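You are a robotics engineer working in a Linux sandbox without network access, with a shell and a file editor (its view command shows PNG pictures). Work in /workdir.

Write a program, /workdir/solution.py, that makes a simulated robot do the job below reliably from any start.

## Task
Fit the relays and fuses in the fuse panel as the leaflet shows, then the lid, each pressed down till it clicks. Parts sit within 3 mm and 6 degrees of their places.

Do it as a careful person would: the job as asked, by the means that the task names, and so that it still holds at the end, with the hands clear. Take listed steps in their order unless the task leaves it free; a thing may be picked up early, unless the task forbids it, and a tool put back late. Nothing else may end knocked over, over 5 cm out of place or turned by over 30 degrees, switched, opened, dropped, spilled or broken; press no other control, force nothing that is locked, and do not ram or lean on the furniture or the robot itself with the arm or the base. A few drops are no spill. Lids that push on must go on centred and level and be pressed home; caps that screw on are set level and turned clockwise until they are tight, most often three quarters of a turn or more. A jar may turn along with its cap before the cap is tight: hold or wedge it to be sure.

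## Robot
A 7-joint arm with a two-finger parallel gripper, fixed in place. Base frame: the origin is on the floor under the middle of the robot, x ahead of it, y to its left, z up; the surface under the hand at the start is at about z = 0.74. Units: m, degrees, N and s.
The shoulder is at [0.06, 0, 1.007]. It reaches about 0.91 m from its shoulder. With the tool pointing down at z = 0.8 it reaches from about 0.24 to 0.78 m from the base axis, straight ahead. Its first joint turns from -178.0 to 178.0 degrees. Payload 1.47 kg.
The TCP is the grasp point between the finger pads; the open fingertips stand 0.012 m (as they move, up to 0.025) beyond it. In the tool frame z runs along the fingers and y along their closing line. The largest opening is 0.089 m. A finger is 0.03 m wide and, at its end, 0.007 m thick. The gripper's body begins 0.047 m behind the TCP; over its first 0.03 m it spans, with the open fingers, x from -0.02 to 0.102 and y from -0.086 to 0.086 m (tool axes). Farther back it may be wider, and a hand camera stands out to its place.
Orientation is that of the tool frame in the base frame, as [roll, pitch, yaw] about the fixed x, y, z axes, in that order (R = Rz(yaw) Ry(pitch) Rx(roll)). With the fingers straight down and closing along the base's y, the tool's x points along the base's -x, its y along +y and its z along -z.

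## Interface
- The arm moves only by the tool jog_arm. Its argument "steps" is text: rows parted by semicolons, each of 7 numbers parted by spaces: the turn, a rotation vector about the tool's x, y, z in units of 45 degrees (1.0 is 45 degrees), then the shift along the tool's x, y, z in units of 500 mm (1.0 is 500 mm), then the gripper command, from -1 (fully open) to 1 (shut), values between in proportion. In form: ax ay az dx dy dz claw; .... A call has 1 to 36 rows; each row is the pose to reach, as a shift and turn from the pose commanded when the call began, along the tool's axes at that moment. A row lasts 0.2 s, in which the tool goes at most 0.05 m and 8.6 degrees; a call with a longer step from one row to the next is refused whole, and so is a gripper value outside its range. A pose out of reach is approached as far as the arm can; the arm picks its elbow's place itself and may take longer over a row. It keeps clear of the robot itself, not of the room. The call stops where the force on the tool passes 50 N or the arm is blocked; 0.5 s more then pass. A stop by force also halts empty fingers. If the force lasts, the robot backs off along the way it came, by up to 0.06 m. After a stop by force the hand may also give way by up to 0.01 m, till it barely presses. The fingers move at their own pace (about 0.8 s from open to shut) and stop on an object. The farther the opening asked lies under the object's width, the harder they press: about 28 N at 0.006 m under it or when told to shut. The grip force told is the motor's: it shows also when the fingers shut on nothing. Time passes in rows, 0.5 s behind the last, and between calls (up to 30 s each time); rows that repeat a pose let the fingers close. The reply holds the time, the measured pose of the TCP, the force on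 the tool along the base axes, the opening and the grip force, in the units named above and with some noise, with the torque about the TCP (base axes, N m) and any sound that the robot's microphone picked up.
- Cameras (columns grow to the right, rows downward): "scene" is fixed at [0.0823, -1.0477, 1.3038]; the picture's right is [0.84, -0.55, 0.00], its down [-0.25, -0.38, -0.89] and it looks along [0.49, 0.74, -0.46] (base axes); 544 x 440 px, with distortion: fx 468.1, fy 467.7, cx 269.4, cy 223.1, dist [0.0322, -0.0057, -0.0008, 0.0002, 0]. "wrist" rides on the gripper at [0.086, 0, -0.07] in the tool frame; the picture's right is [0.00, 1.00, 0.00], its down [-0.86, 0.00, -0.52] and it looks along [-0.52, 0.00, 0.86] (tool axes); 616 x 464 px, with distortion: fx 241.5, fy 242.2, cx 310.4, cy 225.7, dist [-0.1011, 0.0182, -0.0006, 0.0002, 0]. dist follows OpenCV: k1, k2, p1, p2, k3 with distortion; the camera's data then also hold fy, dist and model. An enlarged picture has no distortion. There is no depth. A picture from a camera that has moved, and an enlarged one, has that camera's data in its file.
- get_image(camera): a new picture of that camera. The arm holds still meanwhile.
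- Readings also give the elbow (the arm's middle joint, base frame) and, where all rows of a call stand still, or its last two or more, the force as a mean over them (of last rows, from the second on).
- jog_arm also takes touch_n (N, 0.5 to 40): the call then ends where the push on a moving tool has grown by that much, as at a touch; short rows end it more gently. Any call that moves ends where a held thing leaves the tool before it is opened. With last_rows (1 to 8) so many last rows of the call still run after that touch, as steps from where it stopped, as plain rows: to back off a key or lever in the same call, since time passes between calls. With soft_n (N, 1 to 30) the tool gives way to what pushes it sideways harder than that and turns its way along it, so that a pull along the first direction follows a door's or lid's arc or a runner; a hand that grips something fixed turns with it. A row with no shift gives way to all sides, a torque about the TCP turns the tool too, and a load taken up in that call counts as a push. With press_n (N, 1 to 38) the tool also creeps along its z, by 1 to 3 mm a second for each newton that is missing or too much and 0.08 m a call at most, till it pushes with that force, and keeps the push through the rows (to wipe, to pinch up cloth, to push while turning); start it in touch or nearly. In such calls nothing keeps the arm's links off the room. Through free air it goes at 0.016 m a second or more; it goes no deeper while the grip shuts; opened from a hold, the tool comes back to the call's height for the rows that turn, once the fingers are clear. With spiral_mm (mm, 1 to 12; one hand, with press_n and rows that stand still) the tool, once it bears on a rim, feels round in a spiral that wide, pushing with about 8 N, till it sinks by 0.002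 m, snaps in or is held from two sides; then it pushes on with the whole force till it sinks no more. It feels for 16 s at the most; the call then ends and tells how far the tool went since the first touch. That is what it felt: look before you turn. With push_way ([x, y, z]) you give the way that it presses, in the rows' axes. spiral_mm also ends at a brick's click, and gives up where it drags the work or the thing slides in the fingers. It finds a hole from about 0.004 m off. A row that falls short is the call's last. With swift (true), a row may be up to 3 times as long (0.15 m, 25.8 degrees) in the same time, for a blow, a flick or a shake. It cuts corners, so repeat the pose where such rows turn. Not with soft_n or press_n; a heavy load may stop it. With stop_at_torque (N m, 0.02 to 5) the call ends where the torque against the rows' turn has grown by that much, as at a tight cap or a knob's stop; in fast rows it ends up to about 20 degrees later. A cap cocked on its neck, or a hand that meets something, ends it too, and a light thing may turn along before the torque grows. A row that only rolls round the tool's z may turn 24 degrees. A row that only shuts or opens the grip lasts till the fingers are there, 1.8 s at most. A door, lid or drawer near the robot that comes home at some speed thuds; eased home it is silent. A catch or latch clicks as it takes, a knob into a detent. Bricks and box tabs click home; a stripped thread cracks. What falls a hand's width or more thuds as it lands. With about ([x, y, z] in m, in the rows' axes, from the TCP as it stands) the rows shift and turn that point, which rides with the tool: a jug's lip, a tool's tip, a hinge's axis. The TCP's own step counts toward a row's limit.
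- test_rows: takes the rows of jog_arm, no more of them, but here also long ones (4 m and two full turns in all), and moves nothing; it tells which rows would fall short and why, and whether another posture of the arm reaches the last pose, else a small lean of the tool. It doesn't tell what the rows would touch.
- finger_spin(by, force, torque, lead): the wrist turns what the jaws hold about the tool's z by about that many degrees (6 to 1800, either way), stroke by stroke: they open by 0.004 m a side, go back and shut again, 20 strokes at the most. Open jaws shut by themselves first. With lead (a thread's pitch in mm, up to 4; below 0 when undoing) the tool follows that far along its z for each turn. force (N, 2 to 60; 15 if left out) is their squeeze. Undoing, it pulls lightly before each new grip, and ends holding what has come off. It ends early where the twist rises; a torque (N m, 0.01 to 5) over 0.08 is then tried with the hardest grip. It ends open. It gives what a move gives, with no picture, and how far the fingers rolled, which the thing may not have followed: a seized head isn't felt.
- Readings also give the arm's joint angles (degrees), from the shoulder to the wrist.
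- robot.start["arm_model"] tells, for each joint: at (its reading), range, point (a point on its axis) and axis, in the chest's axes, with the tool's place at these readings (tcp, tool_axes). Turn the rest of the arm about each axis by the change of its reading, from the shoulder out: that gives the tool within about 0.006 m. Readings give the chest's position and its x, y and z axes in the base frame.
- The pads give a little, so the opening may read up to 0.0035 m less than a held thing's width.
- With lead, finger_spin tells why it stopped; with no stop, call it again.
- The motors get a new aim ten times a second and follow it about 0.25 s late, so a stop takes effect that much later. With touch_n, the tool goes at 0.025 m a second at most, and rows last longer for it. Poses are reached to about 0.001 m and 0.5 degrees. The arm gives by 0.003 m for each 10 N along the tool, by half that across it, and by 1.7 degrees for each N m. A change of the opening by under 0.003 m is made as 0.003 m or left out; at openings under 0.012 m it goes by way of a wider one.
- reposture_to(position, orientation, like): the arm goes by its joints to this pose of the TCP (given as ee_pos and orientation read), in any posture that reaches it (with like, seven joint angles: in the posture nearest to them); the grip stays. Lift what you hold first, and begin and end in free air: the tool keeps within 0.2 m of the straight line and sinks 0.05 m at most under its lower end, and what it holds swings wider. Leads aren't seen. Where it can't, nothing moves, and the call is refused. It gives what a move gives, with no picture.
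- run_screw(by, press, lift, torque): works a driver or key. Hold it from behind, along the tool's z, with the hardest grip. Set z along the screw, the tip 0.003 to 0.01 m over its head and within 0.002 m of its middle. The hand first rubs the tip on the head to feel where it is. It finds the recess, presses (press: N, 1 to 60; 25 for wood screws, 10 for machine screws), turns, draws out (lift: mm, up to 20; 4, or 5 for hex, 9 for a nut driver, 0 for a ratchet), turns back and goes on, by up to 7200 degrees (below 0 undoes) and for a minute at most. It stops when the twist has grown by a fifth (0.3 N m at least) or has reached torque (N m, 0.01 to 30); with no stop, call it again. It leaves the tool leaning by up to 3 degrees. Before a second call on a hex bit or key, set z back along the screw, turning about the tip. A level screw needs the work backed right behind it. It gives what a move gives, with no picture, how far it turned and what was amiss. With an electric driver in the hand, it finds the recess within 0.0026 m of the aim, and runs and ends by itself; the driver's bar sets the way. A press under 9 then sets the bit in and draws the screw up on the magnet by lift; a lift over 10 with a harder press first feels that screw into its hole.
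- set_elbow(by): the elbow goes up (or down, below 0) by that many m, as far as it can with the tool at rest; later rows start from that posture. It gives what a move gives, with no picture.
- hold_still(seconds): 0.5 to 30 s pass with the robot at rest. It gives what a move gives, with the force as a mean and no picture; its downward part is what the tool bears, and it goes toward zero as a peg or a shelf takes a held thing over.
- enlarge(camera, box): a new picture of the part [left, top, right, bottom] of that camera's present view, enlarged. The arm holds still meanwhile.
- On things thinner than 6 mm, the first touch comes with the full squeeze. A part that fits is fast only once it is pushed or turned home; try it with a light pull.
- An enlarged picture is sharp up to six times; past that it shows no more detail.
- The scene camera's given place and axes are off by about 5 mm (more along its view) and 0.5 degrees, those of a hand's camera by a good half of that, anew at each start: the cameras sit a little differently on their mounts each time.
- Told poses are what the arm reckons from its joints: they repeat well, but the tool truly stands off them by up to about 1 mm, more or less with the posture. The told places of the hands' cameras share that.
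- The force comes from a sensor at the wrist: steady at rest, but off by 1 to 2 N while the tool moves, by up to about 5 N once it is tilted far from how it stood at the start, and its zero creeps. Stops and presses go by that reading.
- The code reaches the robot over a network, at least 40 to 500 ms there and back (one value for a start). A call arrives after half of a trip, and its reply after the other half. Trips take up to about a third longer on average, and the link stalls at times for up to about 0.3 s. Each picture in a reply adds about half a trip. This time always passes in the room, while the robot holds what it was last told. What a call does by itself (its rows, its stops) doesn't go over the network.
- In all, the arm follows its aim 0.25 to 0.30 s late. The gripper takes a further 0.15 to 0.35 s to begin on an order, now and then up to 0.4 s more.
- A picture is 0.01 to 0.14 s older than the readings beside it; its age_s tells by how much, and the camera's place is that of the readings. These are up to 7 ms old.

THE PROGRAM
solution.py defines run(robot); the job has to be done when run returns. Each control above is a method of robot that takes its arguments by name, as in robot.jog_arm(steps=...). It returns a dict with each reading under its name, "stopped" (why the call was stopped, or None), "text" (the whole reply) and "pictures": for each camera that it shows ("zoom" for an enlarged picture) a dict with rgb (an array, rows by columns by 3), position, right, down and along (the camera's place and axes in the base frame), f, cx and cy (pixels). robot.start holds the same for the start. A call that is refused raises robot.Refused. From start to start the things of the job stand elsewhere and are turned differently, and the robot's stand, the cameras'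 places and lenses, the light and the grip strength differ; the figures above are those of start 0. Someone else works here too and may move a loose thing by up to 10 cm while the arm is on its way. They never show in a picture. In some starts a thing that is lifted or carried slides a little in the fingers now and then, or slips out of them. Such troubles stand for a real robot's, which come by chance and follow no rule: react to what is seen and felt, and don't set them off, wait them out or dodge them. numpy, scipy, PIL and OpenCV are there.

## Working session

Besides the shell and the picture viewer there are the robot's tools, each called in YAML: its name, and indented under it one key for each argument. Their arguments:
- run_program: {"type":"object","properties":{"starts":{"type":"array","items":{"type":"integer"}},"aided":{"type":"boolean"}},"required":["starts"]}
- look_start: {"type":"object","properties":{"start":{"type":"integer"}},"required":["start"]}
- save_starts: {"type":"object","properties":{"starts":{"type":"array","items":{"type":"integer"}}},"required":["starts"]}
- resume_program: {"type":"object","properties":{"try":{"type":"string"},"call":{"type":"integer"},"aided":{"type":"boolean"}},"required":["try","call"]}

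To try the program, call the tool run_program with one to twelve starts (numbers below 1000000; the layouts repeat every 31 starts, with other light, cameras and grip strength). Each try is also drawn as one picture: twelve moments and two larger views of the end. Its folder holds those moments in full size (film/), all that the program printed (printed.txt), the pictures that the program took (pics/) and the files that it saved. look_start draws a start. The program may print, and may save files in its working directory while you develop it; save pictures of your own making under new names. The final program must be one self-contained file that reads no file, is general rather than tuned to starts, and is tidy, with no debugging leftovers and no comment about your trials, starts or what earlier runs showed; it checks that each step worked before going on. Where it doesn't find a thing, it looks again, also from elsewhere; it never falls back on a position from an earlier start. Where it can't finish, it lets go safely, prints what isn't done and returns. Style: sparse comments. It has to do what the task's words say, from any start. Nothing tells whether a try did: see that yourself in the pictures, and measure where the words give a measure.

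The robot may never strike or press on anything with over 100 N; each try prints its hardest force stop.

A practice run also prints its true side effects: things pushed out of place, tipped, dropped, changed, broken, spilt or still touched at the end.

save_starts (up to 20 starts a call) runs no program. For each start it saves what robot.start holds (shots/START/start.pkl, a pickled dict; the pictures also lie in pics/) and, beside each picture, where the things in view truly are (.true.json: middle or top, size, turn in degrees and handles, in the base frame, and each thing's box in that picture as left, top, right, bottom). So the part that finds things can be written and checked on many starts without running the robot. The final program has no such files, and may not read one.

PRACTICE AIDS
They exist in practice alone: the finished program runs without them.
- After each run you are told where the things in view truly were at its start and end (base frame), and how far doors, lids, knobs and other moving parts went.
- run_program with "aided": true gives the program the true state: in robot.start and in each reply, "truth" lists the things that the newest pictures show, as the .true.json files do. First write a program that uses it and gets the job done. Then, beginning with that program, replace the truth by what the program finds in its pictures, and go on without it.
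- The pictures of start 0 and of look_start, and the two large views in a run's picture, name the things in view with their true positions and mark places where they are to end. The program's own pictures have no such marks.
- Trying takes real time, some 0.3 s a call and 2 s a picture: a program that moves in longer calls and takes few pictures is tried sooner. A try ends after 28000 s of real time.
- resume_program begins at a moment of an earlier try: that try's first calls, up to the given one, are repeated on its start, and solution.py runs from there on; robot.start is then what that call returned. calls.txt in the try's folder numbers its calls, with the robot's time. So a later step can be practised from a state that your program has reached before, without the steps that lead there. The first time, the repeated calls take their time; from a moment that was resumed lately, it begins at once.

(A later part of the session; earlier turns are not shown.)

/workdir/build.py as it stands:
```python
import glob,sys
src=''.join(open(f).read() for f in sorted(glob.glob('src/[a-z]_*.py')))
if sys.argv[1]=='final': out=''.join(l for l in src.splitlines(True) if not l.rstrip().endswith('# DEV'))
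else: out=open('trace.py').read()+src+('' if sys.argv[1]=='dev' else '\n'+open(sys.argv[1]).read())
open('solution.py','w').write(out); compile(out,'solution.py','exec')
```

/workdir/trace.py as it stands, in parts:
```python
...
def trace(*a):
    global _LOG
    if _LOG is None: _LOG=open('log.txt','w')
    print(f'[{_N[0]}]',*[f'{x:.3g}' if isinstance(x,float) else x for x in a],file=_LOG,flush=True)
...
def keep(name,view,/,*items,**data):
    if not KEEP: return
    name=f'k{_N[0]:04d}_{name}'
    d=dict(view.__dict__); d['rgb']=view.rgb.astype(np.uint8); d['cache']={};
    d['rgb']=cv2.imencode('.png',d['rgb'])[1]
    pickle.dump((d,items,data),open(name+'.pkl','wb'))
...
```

```bash
cd /workdir; cat /tmp/bash_jobs.1000/b2311dc9b603/stdout | cut -c1-200; tail -3 /tmp/bash_jobs.1000/b2311dc9b603/stderr; grep -n "rank <" src/g_parts.py
```

```text
316 316
('037_start105', '088_zoom.json') red | blue 73 0.97 26.7 | blue 73 0.97 26.7
('037_start108', '081_zoom.json') yellow | flasher -8 0.57 11.8 | flasher -8 0.57 11.8
('037_start108', '107_zoom.json') yellow | yellow 4 0.46 31.9 | yellow 4 0.46 31.9
('037_start120', '112_zoom.json') flasher | black 11 0.54 13.0 | flasher 56 0.84 1.4
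('044_start144', '157_zoom.json') flasher | flasher 3 0.43 14.4 | flasher 63 0.88 1.3
('044_start149', '128_zoom.json') flasher | flasher 51 0.75 1.7 | flasher 51 0.75 1.7
('045_start177', '107_zoom.json') flasher | black 11 0.54 11.8 | flasher 46 0.70 2.0
83:        if rank < (60 if part.round else 10) or span < 10 or sides.count(side) < 2:
```

```bash
cd /workdir; python3 build.py final; python3 lint.py; awk 'length>120' solution.py | wc -l; grep -c "DEV\|trace(\|keep(" solution.py; grep -n "open(\|pickle\|truth" solution.py | grep -v "arm.open\|def open\|self.open" | head; python3 -c "import solution; print('ok')"; cp solution.py old/final_c.py; rm -rf old/src_046; cp -r src old/src_046; diff old/final_b.py solution.py | grep -c '^[<>]'; cat src/z_job.py | grep -v "# DEV"
```

```text
undefined set()
attrs set()
unused []
0
1
ok
34


# --------------------------------------------------------------------- job

class Job:
    def __init__(self, robot):
        self.room = Room()
        self.arm = Arm(robot, self.room)
        self.eyes = Eyes(self.arm, self.room)
        self.planner = Planner(self.arm, self.room)
        self.hands = Hands(self.arm, self.room, self.eyes, self.planner)
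        self.todo = STEPS + [("lid", 0)]
        self.thing = None

    def plan(self, kind):
        """The next move toward seating a thing of this kind: the thing, the grip and the action."""
        room = self.room
        things = [part for part in room.parts if part.kind == kind]
        if kind in room.things:
            things = [Lid(room.things[kind])]
        if not things:
            raise Failed(f"no {name_of(kind)} is to be seen")
        things = [thing for thing in things if room.over("panel", thing.place[:3, 3], 0.01)] or things
        plans = [(thing, *plan) for thing in things if (plan := self.planner.grip_for(thing))]
        if not plans:
            raise Failed(f"the {name_of(kind)} cannot be gripped")
        return min(plans, key=lambda plan: ACTIONS.index(plan[2]))

    def advance(self, kind, index):
        """Makes one move; tells whether the thing is seated by it."""
        hands = self.hands
        self.thing = None
        self.thing, grip, action = self.plan(kind)
        if action == "drag":
            hands.drag(self.thing, grip)
        else:
            hands.take(self.thing, grip)
        if action == "seat":
            hands.seat(self.thing.sockets[index])
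            self.room.remove(self.thing)
            self.room.seated.append(self.thing)
            return True
        if action == "stand":
            hands.stand()
            return False
        if action == "lay":
            hands.lay()
        elif action == "move":
            hands.put_down()
        if not self.eyes.review(self.thing):
            self.eyes.search()
        return False

    def recover(self, trouble, thorough):
        """Frees the hand and finds out where things are now."""
        thing = self.thing
        if self.hands.thing:
            self.hands.put_down()
            if isinstance(trouble, Misfit) and thing.sockets is RELAY_SOCKETS and thing.upright:
                thing.place = thing.place @ turn(EZ, 90)
        if isinstance(trouble, Proud):
            return
        if thorough:
            self.arm.unreached.clear()
            self.eyes.search(afresh=True)
        elif thing is None or not self.eyes.review(thing):
            self.eyes.search()

    def fit(self, kind, index):
        """Seats one thing, through as many moves and mishaps as that takes."""
        self.arm.unreached.clear()
        troubles, trouble = [], None
        for _ in range(30):
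            try:
                if trouble:
                    self.recover(trouble, troubles.count(str(trouble)) % 3 == 0)
                trouble = None
                if self.advance(kind, index):
                    return
            except (Failed, self.arm.robot.Refused) as mishap:
                trouble = mishap
                troubles.append(str(mishap))
                if len(troubles) == 14 or troubles.count(str(mishap)) == 7:
                    raise
        raise Failed(f"the {name_of(kind)} does not come upright")

    def work(self):
        self.eyes.survey()
        while self.todo:
            self.fit(*self.todo[0])
            self.todo.pop(0)
            if len(self.todo) > 1:
                self.eyes.watch("panel")

    def withdraw(self):
        if self.hands.thing:
            self.hands.put_down()
        self.arm.move(shift(z=0.08) @ self.arm.lifted(self.arm.tool))


def run(robot):
    job = Job(robot)
    try:
        job.work()
    except (Failed, robot.Refused) as trouble:
        print(f"Stopped: {trouble}. Not fitted: {', '.join(name_of(kind) for kind, _ in job.todo)}.")
    job.withdraw()
```

```bash
cd /workdir; grep -n "DEV\|trace(\|keep(" solution.py
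```

```text
70:    cosine = (np.trace(a[:3, :3].T @ b[:3, :3]) - 1) / 2
```

run_program:
  starts: [177,208,211,214]
  aided: false

```text
start 177: the program ran to its end; ended at 2201 s after 866 calls; force stops 0; side effects: none; picture: runs/046_start177/film.png
truly, at the start (base frame, m): blue sixty amp fuse middle [0.766, 0.102, 0.744], turned 66.0 degrees; yellow twenty amp fuse middle [0.394, 0.049, 0.744], turned 135.0 degrees; orange forty amp fuse middle [0.427, -0.077, 0.744], turned -130.0 degrees; green thirty amp fuse middle [0.451, 0.089, 0.744], turned -174.0 degrees; yellow twenty amp fuse middle [0.741, -0.073, 0.744], turned 175.0 degrees; red fifty amp fuse middle [0.747, -0.203, 0.744], turned 35.0 degrees; green thirty amp fuse middle [0.682, 0.105, 0.744], turned 85.0 degrees; yellow twenty amp fuse middle [0.713, 0.014, 0.744], turned 93.0 degrees; orange forty amp fuse middle [0.389, -0.155, 0.744], turned 173.0 degrees; black relay middle [0.374, -0.605, 0.754], turned -9.0 degrees; white relay middle [0.499, -0.216, 0.754], turned -55.0 degrees; black relay middle [0.689, -0.426, 0.754], turned 3.0 degrees; purple relay middle [0.416, -0.552, 0.754], turned -152.0 degrees; flasher relay middle [0.478, -0.379, 0.754], turned -113.0 degrees; panel lid middle [0.701, -0.596, 0.777], turned -53.0 degrees
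truly, at the end (base frame, m): blue sixty amp fuse middle [0.581, -0.162, 0.78], turned -90.0 degrees; yellow twenty amp fuse middle [0.581, -0.184, 0.779], turned -90.0 degrees; orange forty amp fuse middle [0.581, -0.206, 0.779], turned -90.0 degrees; green thirty amp fuse middle [0.581, -0.294, 0.779], turned -90.0 degrees; yellow twenty amp fuse middle [0.581, -0.316, 0.779], turned -90.0 degrees; red fifty amp fuse middle [0.582, -0.272, 0.779], turned -90.0 degrees; green thirty amp fuse middle [0.582, -0.228, 0.779], turned -90.0 degrees; yellow twenty amp fuse middle [0.581, -0.25, 0.779], turned -90.0 degrees; orange forty amp fuse middle [0.581, -0.338, 0.779], turned -90.0 degrees; black relay middle [0.632, -0.168, 0.783], turned -90.0 degrees; white relay middle [0.632, -0.209, 0.782], turned -90.0 degrees; black relay middle [0.632, -0.25, 0.782], turned -90.0 degrees; purple relay middle [0.632, -0.291, 0.782], turned -90.0 degrees; flasher relay middle [0.632, -0.332, 0.785], turned -90.0 degrees; panel lid middle [0.605, -0.25, 0.797], turned -90.0 degrees; leaflet middle [0.907, -0.218, 0.873], turned -95.0 degrees

start 208: the program ran to its end; ended at 2559 s after 996 calls; force stops 0; side effects: none; picture: runs/046_start208/film.png
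truly, at the start (base frame, m): blue sixty amp fuse middle [0.766, 0.102, 0.744], turned 66.0 degrees; yellow twenty amp fuse middle [0.394, 0.049, 0.744], turned 135.0 degrees; orange forty amp fuse middle [0.427, -0.077, 0.744], turned -130.0 degrees; green thirty amp fuse middle [0.451, 0.089, 0.744], turned -174.0 degrees; yellow twenty amp fuse middle [0.741, -0.073, 0.744], turned 175.0 degrees; red fifty amp fuse middle [0.747, -0.203, 0.744], turned 35.0 degrees; green thirty amp fuse middle [0.682, 0.105, 0.744], turned 85.0 degrees; yellow twenty amp fuse middle [0.713, 0.014, 0.744], turned 93.0 degrees; orange forty amp fuse middle [0.389, -0.155, 0.744], turned 173.0 degrees; black relay middle [0.374, -0.605, 0.754], turned -9.0 degrees; white relay middle [0.499, -0.216, 0.754], turned -55.0 degrees; black relay middle [0.689, -0.426, 0.754], turned 3.0 degrees; purple relay middle [0.416, -0.552, 0.754], turned -152.0 degrees; flasher relay middle [0.478, -0.379, 0.754], turned -113.0 degrees; panel lid middle [0.701, -0.596, 0.777], turned -53.0 degrees
truly, at the end (base frame, m): blue sixty amp fuse middle [0.581, -0.162, 0.779], turned 90.0 degrees; yellow twenty amp fuse middle [0.581, -0.184, 0.779], turned -90.0 degrees; orange forty amp fuse middle [0.582, -0.206, 0.779], turned -90.0 degrees; green thirty amp fuse middle [0.581, -0.228, 0.779], turned -90.0 degrees; yellow twenty amp fuse middle [0.581, -0.316, 0.779], turned -90.0 degrees; red fifty amp fuse middle [0.581, -0.272, 0.779], turned -90.0 degrees; green thirty amp fuse middle [0.581, -0.294, 0.78], turned -90.0 degrees; yellow twenty amp fuse middle [0.581, -0.25, 0.779], turned -90.0 degrees; orange forty amp fuse middle [0.581, -0.338, 0.779], turned -90.0 degrees; black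 relay middle [0.632, -0.168, 0.782], turned -90.0 degrees; white relay middle [0.632, -0.209, 0.782], turned -90.0 degrees; black relay middle [0.632, -0.25, 0.782], turned -90.0 degrees; purple relay middle [0.632, -0.291, 0.782], turned -90.0 degrees; flasher relay middle [0.632, -0.332, 0.785], turned -90.0 degrees; panel lid middle [0.605, -0.25, 0.797], turned -90.0 degrees; leaflet middle [0.907, -0.218, 0.873], turned -95.0 degrees

start 211: the program ran to its end; ended at 2267 s after 925 calls; force stops 0; side effects: none; picture: runs/046_start211/film.png
truly, at the start (base frame, m): blue sixty amp fuse middle [0.426, -0.115, 0.744], turned 110.0 degrees; yellow twenty amp fuse middle [0.525, 0.345, 0.744], turned -30.0 degrees; orange forty amp fuse middle [0.585, 0.098, 0.745], turned 68.0 degrees; green thirty amp fuse middle [0.444, 0.052, 0.744], turned -8.0 degrees; yellow twenty amp fuse middle [0.698, 0.116, 0.744], turned 179.0 degrees; red fifty amp fuse middle [0.737, 0.026, 0.744], turned -104.0 degrees; green thirty amp fuse middle [0.741, -0.079, 0.744], turned 172.0 degrees; yellow twenty amp fuse middle [0.813, 0.216, 0.744], turned 147.0 degrees; orange forty amp fuse middle [0.452, 0.149, 0.744], turned 103.0 degrees; black relay middle [0.345, -0.401, 0.754], turned -24.0 degrees; white relay middle [0.373, -0.554, 0.754], turned -119.0 degrees; black relay middle [0.358, -0.27, 0.754], turned -108.0 degrees; purple relay middle [0.416, -0.382, 0.754], turned 143.0 degrees; flasher relay middle [0.501, -0.019, 0.754], turned 59.0 degrees; panel lid middle [0.669, -0.327, 0.777], turned -86.0 degrees
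truly, at the end (base frame, m): blue sixty amp fuse middle [0.581, 0.038, 0.779], turned 90.0 degrees; yellow twenty amp fuse middle [0.582, 0.016, 0.779], turned -90.0 degrees; orange forty amp fuse middle [0.581, -0.138, 0.779], turned -90.0 degrees; green thirty amp fuse middle [0.582, -0.028, 0.779], turned -90.0 degrees; yellow twenty amp fuse middle [0.582, -0.116, 0.779], turned -90.0 degrees; red fifty amp fuse middle [0.581, -0.072, 0.779], turned -90.0 degrees; green thirty amp fuse middle [0.581, -0.094, 0.779], turned -90.0 degrees; yellow twenty amp fuse middle [0.582, -0.05, 0.779], turned -90.0 degrees; orange forty amp fuse middle [0.582, -0.006, 0.779], turned -90.0 degrees; black relay middle [0.632, -0.05, 0.783], turned -90.0 degrees; white relay middle [0.632, -0.009, 0.782], turned -90.0 degrees; black relay middle [0.632, 0.032, 0.783], turned -90.0 degrees; purple relay middle [0.632, -0.091, 0.782], turned -90.0 degrees; flasher relay middle [0.632, -0.132, 0.785], turned -90.0 degrees; panel lid middle [0.605, -0.05, 0.797], turned -90.0 degrees; leaflet middle [0.895, -0.055, 0.873], turned -84.0 degrees

start 214: the program ran to its end; ended at 2449 s after 975 calls; force stops 0; side effects: none; picture: runs/046_start214/film.png
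truly, at the start (base frame, m): blue sixty amp fuse middle [0.744, -0.058, 0.744], turned 10.0 degrees; yellow twenty amp fuse middle [0.372, 0.001, 0.744], turned -140.0 degrees; orange forty amp fuse middle [0.746, 0.13, 0.744], turned -30.0 degrees; green thirty amp fuse middle [0.669, 0.194, 0.744], turned -19.0 degrees; yellow twenty amp fuse middle [0.501, 0.387, 0.744], turned 49.0 degrees; red fifty amp fuse middle [0.757, 0.37, 0.744], turned 35.0 degrees; green thirty amp fuse middle [0.769, -0.005, 0.744], turned 21.0 degrees; yellow twenty amp fuse middle [0.441, -0.013, 0.744], turned 30.0 degrees; orange forty amp fuse middle [0.702, 0.042, 0.744], turned -133.0 degrees; black relay middle [0.407, -0.381, 0.754], turned 102.0 degrees; white relay middle [0.458, -0.446, 0.754], turned -111.0 degrees; black relay middle [0.466, -0.156, 0.754], turned -38.0 degrees; purple relay middle [0.355, -0.224, 0.754], turned -37.0 degrees; flasher relay middle [0.814, -0.195, 0.754], turned -30.0 degrees; panel lid middle [0.691, -0.457, 0.777], turned 111.0 degrees
truly, at the end (base frame, m): blue sixty amp fuse middle [0.581, 0.038, 0.779], turned 90.0 degrees; yellow twenty amp fuse middle [0.581, -0.05, 0.779], turned -90.0 degrees; orange forty amp fuse middle [0.581, -0.006, 0.779], turned -90.0 degrees; green thirty amp fuse middle [0.581, -0.028, 0.779], turned -90.0 degrees; yellow twenty amp fuse middle [0.581, 0.016, 0.779], turned -90.0 degrees; red fifty amp fuse middle [0.581, -0.072, 0.779], turned -90.0 degrees; green thirty amp fuse middle [0.581, -0.094, 0.779], turned -90.0 degrees; yellow twenty amp fuse middle [0.581, -0.116, 0.779], turned -90.0 degrees; orange forty amp fuse middle [0.581, -0.138, 0.779], turned -90.0 degrees; black relay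 middle [0.632, 0.032, 0.783], turned -90.0 degrees; white relay middle [0.632, -0.009, 0.782], turned -90.0 degrees; black relay middle [0.632, -0.05, 0.782], turned -89.0 degrees; purple relay middle [0.632, -0.091, 0.782], turned -90.0 degrees; flasher relay middle [0.632, -0.132, 0.785], turned -90.0 degrees; panel lid middle [0.605, -0.05, 0.797], turned 90.0 degrees; leaflet middle [0.92, 0.076, 0.873], turned -90.0 degrees
```

run_program:
  starts: [217,218,220,223,225,234,235,241]
  aided: false

```text
start 217: the program ran to its end; ended at 2712 s after 1110 calls; force stops 0; side effects: none; picture: runs/047_start217/film.png
truly, at the start (base frame, m): blue sixty amp fuse middle [0.715, -0.103, 0.744], turned -80.0 degrees; yellow twenty amp fuse middle [0.501, -0.2, 0.744], turned -100.0 degrees; orange forty amp fuse middle [0.739, 0.018, 0.744], turned -123.0 degrees; green thirty amp fuse middle [0.7, 0.084, 0.744], turned -114.0 degrees; yellow twenty amp fuse middle [0.469, 0.1, 0.744], turned 17.0 degrees; red fifty amp fuse middle [0.734, 0.307, 0.744], turned 115.0 degrees; green thirty amp fuse middle [0.391, 0.213, 0.744], turned -75.0 degrees; yellow twenty amp fuse middle [0.422, -0.079, 0.744], turned -36.0 degrees; orange forty amp fuse middle [0.73, -0.039, 0.744], turned -11.0 degrees; black relay middle [0.441, -0.176, 0.754], turned -94.0 degrees; white relay middle [0.424, -0.305, 0.754], turned -81.0 degrees; black relay middle [0.412, -0.567, 0.754], turned -133.0 degrees; purple relay middle [0.366, -0.405, 0.754], turned -31.0 degrees; flasher relay middle [0.564, -0.617, 0.754], turned -115.0 degrees; panel lid middle [0.708, -0.523, 0.777], turned -114.0 degrees
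truly, at the end (base frame, m): blue sixty amp fuse middle [0.581, -0.012, 0.779], turned 90.0 degrees; yellow twenty amp fuse middle [0.581, -0.1, 0.779], turned -90.0 degrees; orange forty amp fuse middle [0.581, -0.056, 0.779], turned 90.0 degrees; green thirty amp fuse middle [0.581, -0.144, 0.779], turned -90.0 degrees; yellow twenty amp fuse middle [0.581, -0.166, 0.779], turned -90.0 degrees; red fifty amp fuse middle [0.581, -0.122, 0.779], turned -90.0 degrees; green thirty amp fuse middle [0.581, -0.078, 0.779], turned -90.0 degrees; yellow twenty amp fuse middle [0.581, -0.034, 0.779], turned -90.0 degrees; orange forty amp fuse middle [0.581, -0.188, 0.779], turned -90.0 degrees; black relay middle [0.632, -0.018, 0.782], turned -90.0 degrees; white relay middle [0.632, -0.059, 0.782], turned -90.0 degrees; black relay middle [0.632, -0.1, 0.782], turned -90.0 degrees; purple relay middle [0.632, -0.141, 0.782], turned -90.0 degrees; flasher relay middle [0.632, -0.182, 0.785], turned -90.0 degrees; panel lid middle [0.605, -0.1, 0.797], turned -90.0 degrees; leaflet middle [0.911, -0.076, 0.873], turned -83.0 degrees

start 218: the program ran to its end; ended at 2293 s after 1031 calls; force stops 0; side effects: none; picture: runs/047_start218/film.png
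truly, at the start (base frame, m): blue sixty amp fuse middle [0.727, 0.148, 0.744], turned 127.0 degrees; yellow twenty amp fuse middle [0.74, 0.217, 0.744], turned -153.0 degrees; orange forty amp fuse middle [0.438, 0.392, 0.744], turned 46.0 degrees; green thirty amp fuse middle [0.415, 0.059, 0.744], turned 52.0 degrees; yellow twenty amp fuse middle [0.442, -0.034, 0.744], turned -177.0 degrees; red fifty amp fuse middle [0.692, 0.311, 0.744], turned -40.0 degrees; green thirty amp fuse middle [0.73, 0.069, 0.744], turned 18.0 degrees; yellow twenty amp fuse middle [0.501, -0.024, 0.744], turned 165.0 degrees; orange forty amp fuse middle [0.718, 0.411, 0.744], turned 101.0 degrees; black relay middle [0.381, -0.397, 0.754], turned 106.0 degrees; white relay middle [0.458, -0.441, 0.754], turned 163.0 degrees; black relay middle [0.573, -0.302, 0.754], turned -95.0 degrees; purple relay middle [0.368, -0.137, 0.754], turned -35.0 degrees; flasher relay middle [0.468, -0.134, 0.754], turned 168.0 degrees; panel lid middle [0.721, -0.325, 0.777], turned -50.0 degrees
truly, at the end (base frame, m): blue sixty amp fuse middle [0.581, 0.088, 0.779], turned -90.0 degrees; yellow twenty amp fuse middle [0.582, 0.0, 0.779], turned -90.0 degrees; orange forty amp fuse middle [0.581, -0.088, 0.779], turned -90.0 degrees; green thirty amp fuse middle [0.581, 0.022, 0.779], turned -90.0 degrees; yellow twenty amp fuse middle [0.581, 0.066, 0.779], turned -90.0 degrees; red fifty amp fuse middle [0.581, -0.022, 0.779], turned -90.0 degrees; green thirty amp fuse middle [0.581, -0.044, 0.779], turned -90.0 degrees; yellow twenty amp fuse middle [0.581, -0.066, 0.779], turned -90.0 degrees; orange forty amp fuse middle [0.581, 0.044, 0.78], turned -90.0 degrees; black relay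 middle [0.632, 0.082, 0.782], turned -90.0 degrees; white relay middle [0.632, 0.041, 0.782], turned -90.0 degrees; black relay middle [0.632, 0.0, 0.782], turned -90.0 degrees; purple relay middle [0.632, -0.041, 0.782], turned -90.0 degrees; flasher relay middle [0.632, -0.082, 0.785], turned -90.0 degrees; panel lid middle [0.605, 0.0, 0.797], turned -90.0 degrees; leaflet middle [0.904, 0.169, 0.873], turned -97.0 degrees

start 220: the program ran to its end; ended at 2313 s after 960 calls; force stops 0; side effects: none; picture: runs/047_start220/film.png
truly, at the start (base frame, m): blue sixty amp fuse middle [0.7, 0.239, 0.744], turned -172.0 degrees; yellow twenty amp fuse middle [0.673, 0.164, 0.744], turned -39.0 degrees; orange forty amp fuse middle [0.661, 0.407, 0.744], turned 169.0 degrees; green thirty amp fuse middle [0.489, 0.456, 0.744], turned -162.0 degrees; yellow twenty amp fuse middle [0.487, 0.394, 0.744], turned 18.0 degrees; red fifty amp fuse middle [0.338, 0.241, 0.744], turned 32.0 degrees; green thirty amp fuse middle [0.468, 0.296, 0.744], turned 95.0 degrees; yellow twenty amp fuse middle [0.745, 0.124, 0.744], turned -23.0 degrees; orange forty amp fuse middle [0.734, 0.305, 0.744], turned 0.0 degrees; black relay middle [0.415, -0.43, 0.754], turned -112.0 degrees; white relay middle [0.653, -0.443, 0.754], turned 76.0 degrees; black relay middle [0.428, -0.111, 0.754], turned -135.0 degrees; purple relay middle [0.438, -0.489, 0.754], turned 22.0 degrees; flasher relay middle [0.443, 0.043, 0.754], turned 148.0 degrees; panel lid middle [0.648, -0.273, 0.777], turned -85.0 degrees
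truly, at the end (base frame, m): blue sixty amp fuse middle [0.581, 0.088, 0.779], turned -90.0 degrees; yellow twenty amp fuse middle [0.581, -0.066, 0.779], turned -90.0 degrees; orange forty amp fuse middle [0.582, -0.088, 0.779], turned -90.0 degrees; green thirty amp fuse middle [0.581, -0.044, 0.779], turned -90.0 degrees; yellow twenty amp fuse middle [0.581, 0.066, 0.779], turned -90.0 degrees; red fifty amp fuse middle [0.582, -0.022, 0.779], turned -90.0 degrees; green thirty amp fuse middle [0.581, 0.022, 0.779], turned -90.0 degrees; yellow twenty amp fuse middle [0.581, 0.0, 0.779], turned -90.0 degrees; orange forty amp fuse middle [0.581, 0.044, 0.779], turned -90.0 degrees; black relay middle [0.632, 0.0, 0.782], turned -90.0 degrees; white relay middle [0.632, 0.041, 0.782], turned -90.0 degrees; black relay middle [0.632, 0.082, 0.782], turned -90.0 degrees; purple relay middle [0.632, -0.041, 0.782], turned -90.0 degrees; flasher relay middle [0.632, -0.082, 0.785], turned -90.0 degrees; panel lid middle [0.605, 0.0, 0.797], turned -90.0 degrees; leaflet middle [0.903, 0.081, 0.873], turned -92.0 degrees

start 223: the program ran to its end; ended at 2133 s after 899 calls; force stops 0; side effects: none; picture: runs/047_start223/film.png
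truly, at the start (base frame, m): blue sixty amp fuse middle [0.428, 0.167, 0.744], turned 96.0 degrees; yellow twenty amp fuse middle [0.7, 0.333, 0.744], turned -34.0 degrees; orange forty amp fuse middle [0.51, 0.328, 0.744], turned -82.0 degrees; green thirty amp fuse middle [0.468, 0.074, 0.744], turned -111.0 degrees; yellow twenty amp fuse middle [0.76, -0.028, 0.744], turned -165.0 degrees; red fifty amp fuse middle [0.505, 0.184, 0.744], turned -97.0 degrees; green thirty amp fuse middle [0.756, 0.136, 0.744], turned -50.0 degrees; yellow twenty amp fuse middle [0.585, 0.497, 0.744], turned -120.0 degrees; orange forty amp fuse middle [0.363, 0.222, 0.744], turned -164.0 degrees; black relay middle [0.449, -0.273, 0.754], turned -23.0 degrees; white relay middle [0.459, -0.042, 0.754], turned -80.0 degrees; black relay middle [0.504, -0.451, 0.754], turned -170.0 degrees; purple relay middle [0.39, -0.353, 0.754], turned -15.0 degrees; flasher relay middle [0.599, -0.134, 0.754], turned 127.0 degrees; panel lid middle [0.671, -0.313, 0.777], turned 109.0 degrees
truly, at the end (base frame, m): blue sixty amp fuse middle [0.581, 0.138, 0.779], turned 90.0 degrees; yellow twenty amp fuse middle [0.581, 0.116, 0.779], turned -90.0 degrees; orange forty amp fuse middle [0.581, -0.038, 0.779], turned -90.0 degrees; green thirty amp fuse middle [0.581, 0.006, 0.779], turned -90.0 degrees; yellow twenty amp fuse middle [0.581, -0.016, 0.779], turned 90.0 degrees; red fifty amp fuse middle [0.581, 0.028, 0.779], turned -90.0 degrees; green thirty amp fuse middle [0.581, 0.072, 0.779], turned -90.0 degrees; yellow twenty amp fuse middle [0.581, 0.05, 0.779], turned -90.0 degrees; orange forty amp fuse middle [0.581, 0.094, 0.779], turned -90.0 degrees; black relay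 middle [0.632, 0.05, 0.783], turned -90.0 degrees; white relay middle [0.632, 0.091, 0.782], turned -90.0 degrees; black relay middle [0.632, 0.132, 0.782], turned -90.0 degrees; purple relay middle [0.632, 0.009, 0.782], turned -90.0 degrees; flasher relay middle [0.632, -0.032, 0.785], turned 90.0 degrees; panel lid middle [0.605, 0.05, 0.797], turned 90.0 degrees; leaflet middle [0.933, 0.11, 0.873], turned -91.0 degrees

start 225: the program ran to its end; ended at 2142 s after 953 calls; force stops 0; side effects: none; picture: runs/047_start225/film.png
truly, at the start (base frame, m): blue sixty amp fuse middle [0.783, 0.339, 0.744], turned 62.0 degrees; yellow twenty amp fuse middle [0.692, 0.409, 0.744], turned 138.0 degrees; orange forty amp fuse middle [0.456, 0.369, 0.744], turned 107.0 degrees; green thirty amp fuse middle [0.748, 0.225, 0.744], turned -59.0 degrees; yellow twenty amp fuse middle [0.642, 0.205, 0.744], turned -69.0 degrees; red fifty amp fuse middle [0.574, 0.187, 0.744], turned -99.0 degrees; green thirty amp fuse middle [0.726, 0.078, 0.744], turned 45.0 degrees; yellow twenty amp fuse middle [0.439, 0.132, 0.744], turned -34.0 degrees; orange forty amp fuse middle [0.505, 0.054, 0.744], turned 114.0 degrees; black relay middle [0.73, -0.096, 0.754], turned -77.0 degrees; white relay middle [0.756, -0.002, 0.754], turned -138.0 degrees; black relay middle [0.65, -0.465, 0.754], turned 0.0 degrees; purple relay middle [0.628, -0.397, 0.754], turned -158.0 degrees; flasher relay middle [0.45, -0.319, 0.754], turned 18.0 degrees; panel lid middle [0.68, -0.258, 0.777], turned -76.0 degrees
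truly, at the end (base frame, m): blue sixty amp fuse middle [0.581, 0.138, 0.779], turned -90.0 degrees; yellow twenty amp fuse middle [0.58, -0.016, 0.779], turned -90.0 degrees; orange forty amp fuse middle [0.581, 0.094, 0.779], turned -90.0 degrees; green thirty amp fuse middle [0.58, 0.072, 0.779], turned -90.0 degrees; yellow twenty amp fuse middle [0.581, 0.05, 0.779], turned 90.0 degrees; red fifty amp fuse middle [0.581, 0.028, 0.779], turned -90.0 degrees; green thirty amp fuse middle [0.582, 0.006, 0.779], turned -90.0 degrees; yellow twenty amp fuse middle [0.581, 0.116, 0.779], turned -90.0 degrees; orange forty amp fuse middle [0.581, -0.038, 0.779], turned -90.0 degrees; black relay middle [0.632, 0.05, 0.782], turned -90.0 degrees; white relay middle [0.632, 0.091, 0.782], turned -90.0 degrees; black relay middle [0.632, 0.132, 0.782], turned 90.0 degrees; purple relay middle [0.632, 0.009, 0.782], turned -90.0 degrees; flasher relay middle [0.632, -0.032, 0.785], turned -90.0 degrees; panel lid middle [0.605, 0.05, 0.797], turned -90.0 degrees; leaflet middle [0.919, 0.068, 0.873], turned -96.0 degrees

start 234: the program ran to its end; ended at 3586 s after 1285 calls; force stops 1, the hardest at 61 N; side effects: none; picture: runs/047_start234/film.png
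truly, at the start (base frame, m): blue sixty amp fuse middle [0.502, 0.027, 0.744], turned 69.0 degrees; yellow twenty amp fuse middle [0.558, 0.088, 0.744], turned -151.0 degrees; orange forty amp fuse middle [0.479, 0.1, 0.744], turned -4.0 degrees; green thirty amp fuse middle [0.632, 0.377, 0.744], turned -90.0 degrees; yellow twenty amp fuse middle [0.402, 0.035, 0.744], turned -165.0 degrees; red fifty amp fuse middle [0.779, 0.197, 0.744], turned -140.0 degrees; green thirty amp fuse middle [0.761, -0.074, 0.744], turned 87.0 degrees; yellow twenty amp fuse middle [0.717, 0.001, 0.744], turned -51.0 degrees; orange forty amp fuse middle [0.469, 0.287, 0.744], turned 152.0 degrees; black relay middle [0.478, -0.202, 0.754], turned -86.0 degrees; white relay middle [0.432, -0.022, 0.754], turned 169.0 degrees; black relay middle [0.47, -0.082, 0.754], turned 34.0 degrees; purple relay middle [0.42, -0.259, 0.754], turned 134.0 degrees; flasher relay middle [0.404, -0.09, 0.754], turned -172.0 degrees; panel lid middle [0.664, -0.364, 0.777], turned 107.0 degrees
truly, at the end (base frame, m): blue sixty amp fuse middle [0.581, 0.038, 0.779], turned 90.0 degrees; yellow twenty amp fuse middle [0.582, -0.116, 0.779], turned -90.0 degrees; orange forty amp fuse middle [0.581, -0.138, 0.78], turned -90.0 degrees; green thirty amp fuse middle [0.581, -0.028, 0.78], turned -90.0 degrees; yellow twenty amp fuse middle [0.581, 0.016, 0.779], turned -90.0 degrees; red fifty amp fuse middle [0.581, -0.072, 0.779], turned -90.0 degrees; green thirty amp fuse middle [0.581, -0.094, 0.779], turned -90.0 degrees; yellow twenty amp fuse middle [0.581, -0.05, 0.779], turned -90.0 degrees; orange forty amp fuse middle [0.581, -0.006, 0.779], turned -90.0 degrees; black relay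 middle [0.632, 0.032, 0.782], turned 90.0 degrees; white relay middle [0.632, -0.009, 0.783], turned 90.0 degrees; black relay middle [0.632, -0.049, 0.782], turned 90.0 degrees; purple relay middle [0.632, -0.091, 0.783], turned 90.0 degrees; flasher relay middle [0.632, -0.132, 0.784], turned -90.0 degrees; panel lid middle [0.605, -0.05, 0.797], turned 90.0 degrees; leaflet middle [0.912, -0.083, 0.873], turned -84.0 degrees

start 235: the program ran to its end; ended at 2551 s after 1109 calls; force stops 1, the hardest at 50 N; side effects: none; picture: runs/047_start235/film.png
truly, at the start (base frame, m): blue sixty amp fuse middle [0.623, 0.145, 0.747], turned 50.0 degrees; yellow twenty amp fuse middle [0.491, 0.048, 0.744], turned 118.0 degrees; orange forty amp fuse middle [0.425, 0.127, 0.744], turned 18.0 degrees; green thirty amp fuse middle [0.446, 0.284, 0.744], turned 157.0 degrees; yellow twenty amp fuse middle [0.392, 0.0, 0.744], turned -21.0 degrees; red fifty amp fuse middle [0.632, 0.437, 0.744], turned 147.0 degrees; green thirty amp fuse middle [0.693, 0.239, 0.744], turned -165.0 degrees; yellow twenty amp fuse middle [0.707, 0.374, 0.744], turned -39.0 degrees; orange forty amp fuse middle [0.694, 0.183, 0.744], turned -145.0 degrees; black relay middle [0.344, -0.42, 0.754], turned 98.0 degrees; white relay middle [0.407, -0.31, 0.754], turned 92.0 degrees; black relay middle [0.485, -0.568, 0.754], turned -21.0 degrees; purple relay middle [0.309, -0.158, 0.754], turned -37.0 degrees; flasher relay middle [0.474, -0.365, 0.754], turned -60.0 degrees; panel lid middle [0.646, -0.358, 0.777], turned -80.0 degrees
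truly, at the end (base frame, m): blue sixty amp fuse middle [0.581, 0.088, 0.779], turned 90.0 degrees; yellow twenty amp fuse middle [0.58, 0.0, 0.78], turned -90.0 degrees; orange forty amp fuse middle [0.581, 0.044, 0.779], turned -90.0 degrees; green thirty amp fuse middle [0.582, 0.022, 0.779], turned -90.0 degrees; yellow twenty amp fuse middle [0.581, -0.066, 0.779], turned -90.0 degrees; red fifty amp fuse middle [0.581, -0.022, 0.779], turned -90.0 degrees; green thirty amp fuse middle [0.581, -0.044, 0.779], turned -90.0 degrees; yellow twenty amp fuse middle [0.581, 0.066, 0.779], turned -90.0 degrees; orange forty amp fuse middle [0.581, -0.088, 0.779], turned -90.0 degrees; black relay middle [0.632, 0.082, 0.782], turned -90.0 degrees; white relay middle [0.632, 0.041, 0.782], turned -90.0 degrees; black relay middle [0.632, 0.0, 0.782], turned -90.0 degrees; purple relay middle [0.632, -0.041, 0.782], turned -90.0 degrees; flasher relay middle [0.632, -0.082, 0.785], turned -90.0 degrees; panel lid middle [0.605, 0.0, 0.797], turned -90.0 degrees; leaflet middle [0.905, 0.157, 0.873], turned -89.0 degrees

start 241: the program ran to its end; ended at 2251 s after 998 calls; force stops 0; side effects: none; picture: runs/047_start241/film.png
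truly, at the start (base frame, m): blue sixty amp fuse middle [0.476, 0.193, 0.744], turned -21.0 degrees; yellow twenty amp fuse middle [0.558, 0.19, 0.744], turned -98.0 degrees; orange forty amp fuse middle [0.485, 0.409, 0.744], turned 10.0 degrees; green thirty amp fuse middle [0.487, 0.136, 0.744], turned 176.0 degrees; yellow twenty amp fuse middle [0.681, 0.265, 0.744], turned -24.0 degrees; red fifty amp fuse middle [0.417, 0.229, 0.744], turned 114.0 degrees; green thirty amp fuse middle [0.674, 0.428, 0.744], turned -88.0 degrees; yellow twenty amp fuse middle [0.733, 0.204, 0.744], turned 151.0 degrees; orange forty amp fuse middle [0.751, 0.049, 0.744], turned 32.0 degrees; black relay middle [0.721, -0.258, 0.754], turned 117.0 degrees; white relay middle [0.468, 0.074, 0.754], turned 157.0 degrees; black relay middle [0.68, -0.154, 0.754], turned 120.0 degrees; purple relay middle [0.62, -0.325, 0.754], turned 19.0 degrees; flasher relay middle [0.381, -0.091, 0.754], turned 66.0 degrees; panel lid middle [0.344, -0.27, 0.777], turned -91.0 degrees
truly, at the end (base frame, m): blue sixty amp fuse middle [0.581, 0.138, 0.779], turned 90.0 degrees; yellow twenty amp fuse middle [0.581, -0.016, 0.779], turned -90.0 degrees; orange forty amp fuse middle [0.581, 0.094, 0.779], turned 90.0 degrees; green thirty amp fuse middle [0.58, 0.006, 0.78], turned -90.0 degrees; yellow twenty amp fuse middle [0.581, 0.05, 0.779], turned -90.0 degrees; red fifty amp fuse middle [0.581, 0.028, 0.779], turned -90.0 degrees; green thirty amp fuse middle [0.581, 0.072, 0.779], turned -90.0 degrees; yellow twenty amp fuse middle [0.581, 0.116, 0.779], turned -90.0 degrees; orange forty amp fuse middle [0.582, -0.038, 0.779], turned -90.0 degrees; black relay middle [0.632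, 0.05, 0.782], turned -90.0 degrees; white relay middle [0.632, 0.091, 0.782], turned -90.0 degrees; black relay middle [0.632, 0.132, 0.783], turned 90.0 degrees; purple relay middle [0.632, 0.009, 0.782], turned -90.0 degrees; flasher relay middle [0.632, -0.032, 0.785], turned 90.0 degrees; panel lid middle [0.605, 0.05, 0.797], turned -90.0 degrees; leaflet middle [0.93, 0.08, 0.873], turned -90.0 degrees
```

```bash
cd /workdir; cmp solution.py old/final_c.py && echo same; for d in runs/046* runs/047*; do echo "$d printed:[$(cat $d/printed.txt 2>/dev/null | head -c 200)]"; done; ls runs/047_start234; head -12 runs/047_start234/calls.txt | cut -c1-200; for d in runs/046* runs/047*; do echo $d $(grep -ci "thud" $d/calls.txt) $(grep -ci "snap\|click" $d/calls.txt) $(grep -ci "stop" $d/calls.txt); done
```

```text
same
runs/046_start177 printed:[]
runs/046_start208 printed:[]
runs/046_start211 printed:[]
runs/046_start214 printed:[]
runs/047_start217 printed:[]
runs/047_start218 printed:[]
runs/047_start220 printed:[]
runs/047_start223 printed:[]
runs/047_start225 printed:[]
runs/047_start234 printed:[]
runs/047_start235 printed:[]
runs/047_start241 printed:[]
calls.txt
film
film.png
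pics
printed.txt
solution.py
1 5.2 s jog_arm
2 8.0 s jog_arm
3 9.1 s jog_arm
4 11.2 s reposture_to
5 11.7 s get_image
6 15.1 s jog_arm
7 15.6 s get_image
8 18.5 s jog_arm
9 19.7 s jog_arm
10 21.4 s reposture_to
11 21.8 s get_image
12 27.3 s jog_arm
runs/046_start177 0 0 0
runs/046_start208 0 0 0
runs/046_start211 0 0 0
runs/046_start214 0 0 0
runs/047_start217 0 0 0
runs/047_start218 0 0 0
runs/047_start220 0 0 0
runs/047_start223 0 0 0
runs/047_start225 0 0 0
runs/047_start234 0 0 0
runs/047_start235 0 0 0
runs/047_start241 0 0 0
```

View /workdir/runs/047_start234/film.png

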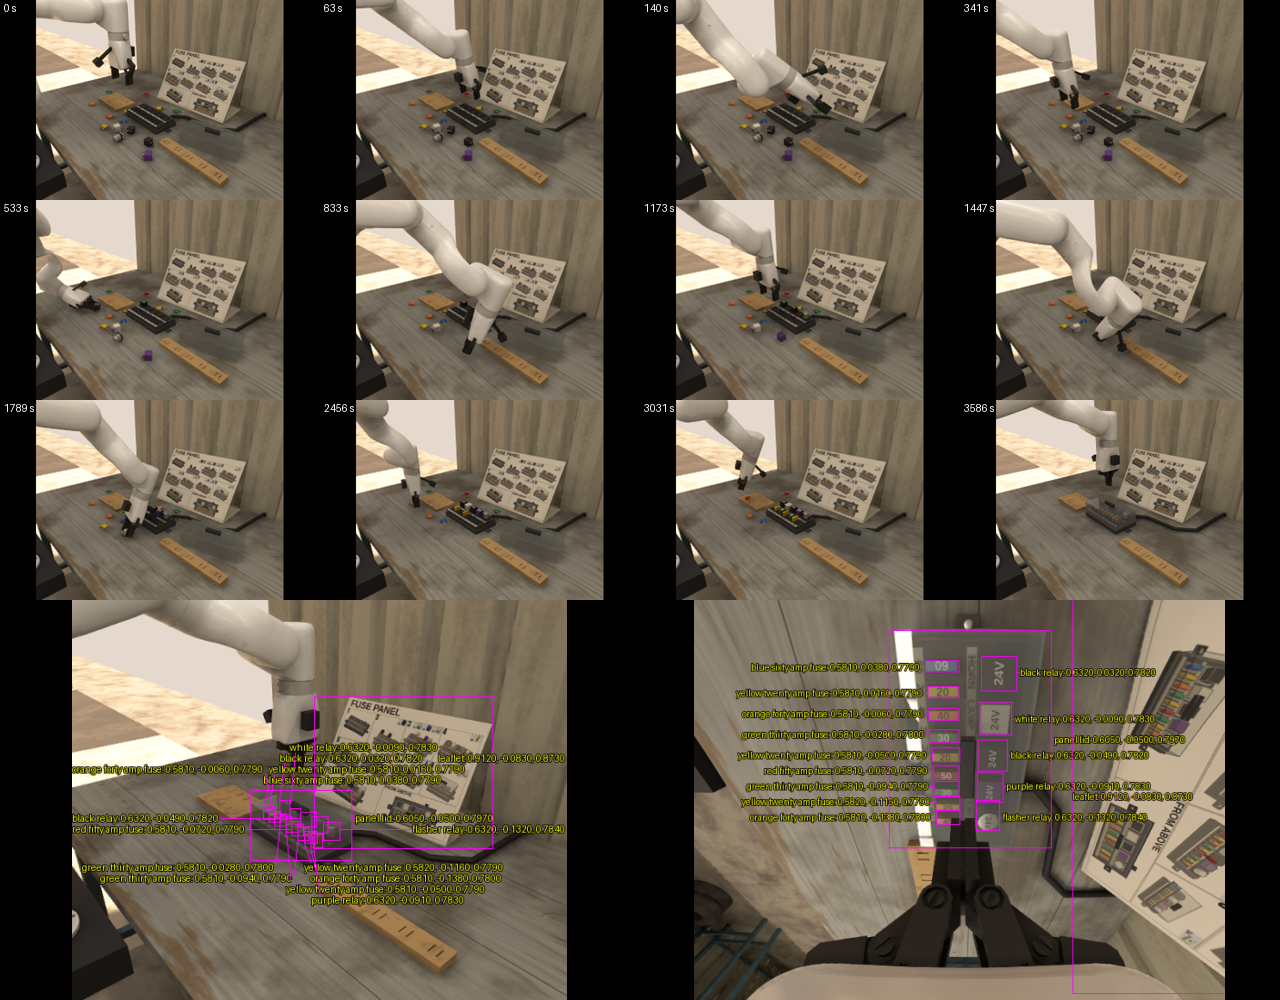

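```bash
cd /workdir; cmp solution.py runs/047_start241/solution.py && echo "same as tried"; grep -n "^import\|^from" solution.py; grep -n "#" solution.py | grep -v -- "-----" | cut -c1-150; grep -niE "\b(start [0-9]|run [0-9]|trial|debug|truth|pickle|imwrite|imread)" solution.py | head; grep -n "print(" solution.py | cut -c1-140
```

```text
same as tried
2:import heapq
3:import itertools
5:import cv2
6:import numpy as np
7:from scipy.optimize import least_squares
8:from scipy.spatial.transform import Rotation
551:# A part's frame: origin under its body, z up, x along its slots.
643:# The panel's frame: origin in the middle of its deck, x from the fuses to the relays.
651:# The leaflet's steps: the kind of part and its socket, counted from the left.
2347:        print(f"Stopped: {trouble}. Not fitted: {', '.join(name_of(kind) for kind, _ in job.todo)}.")
```

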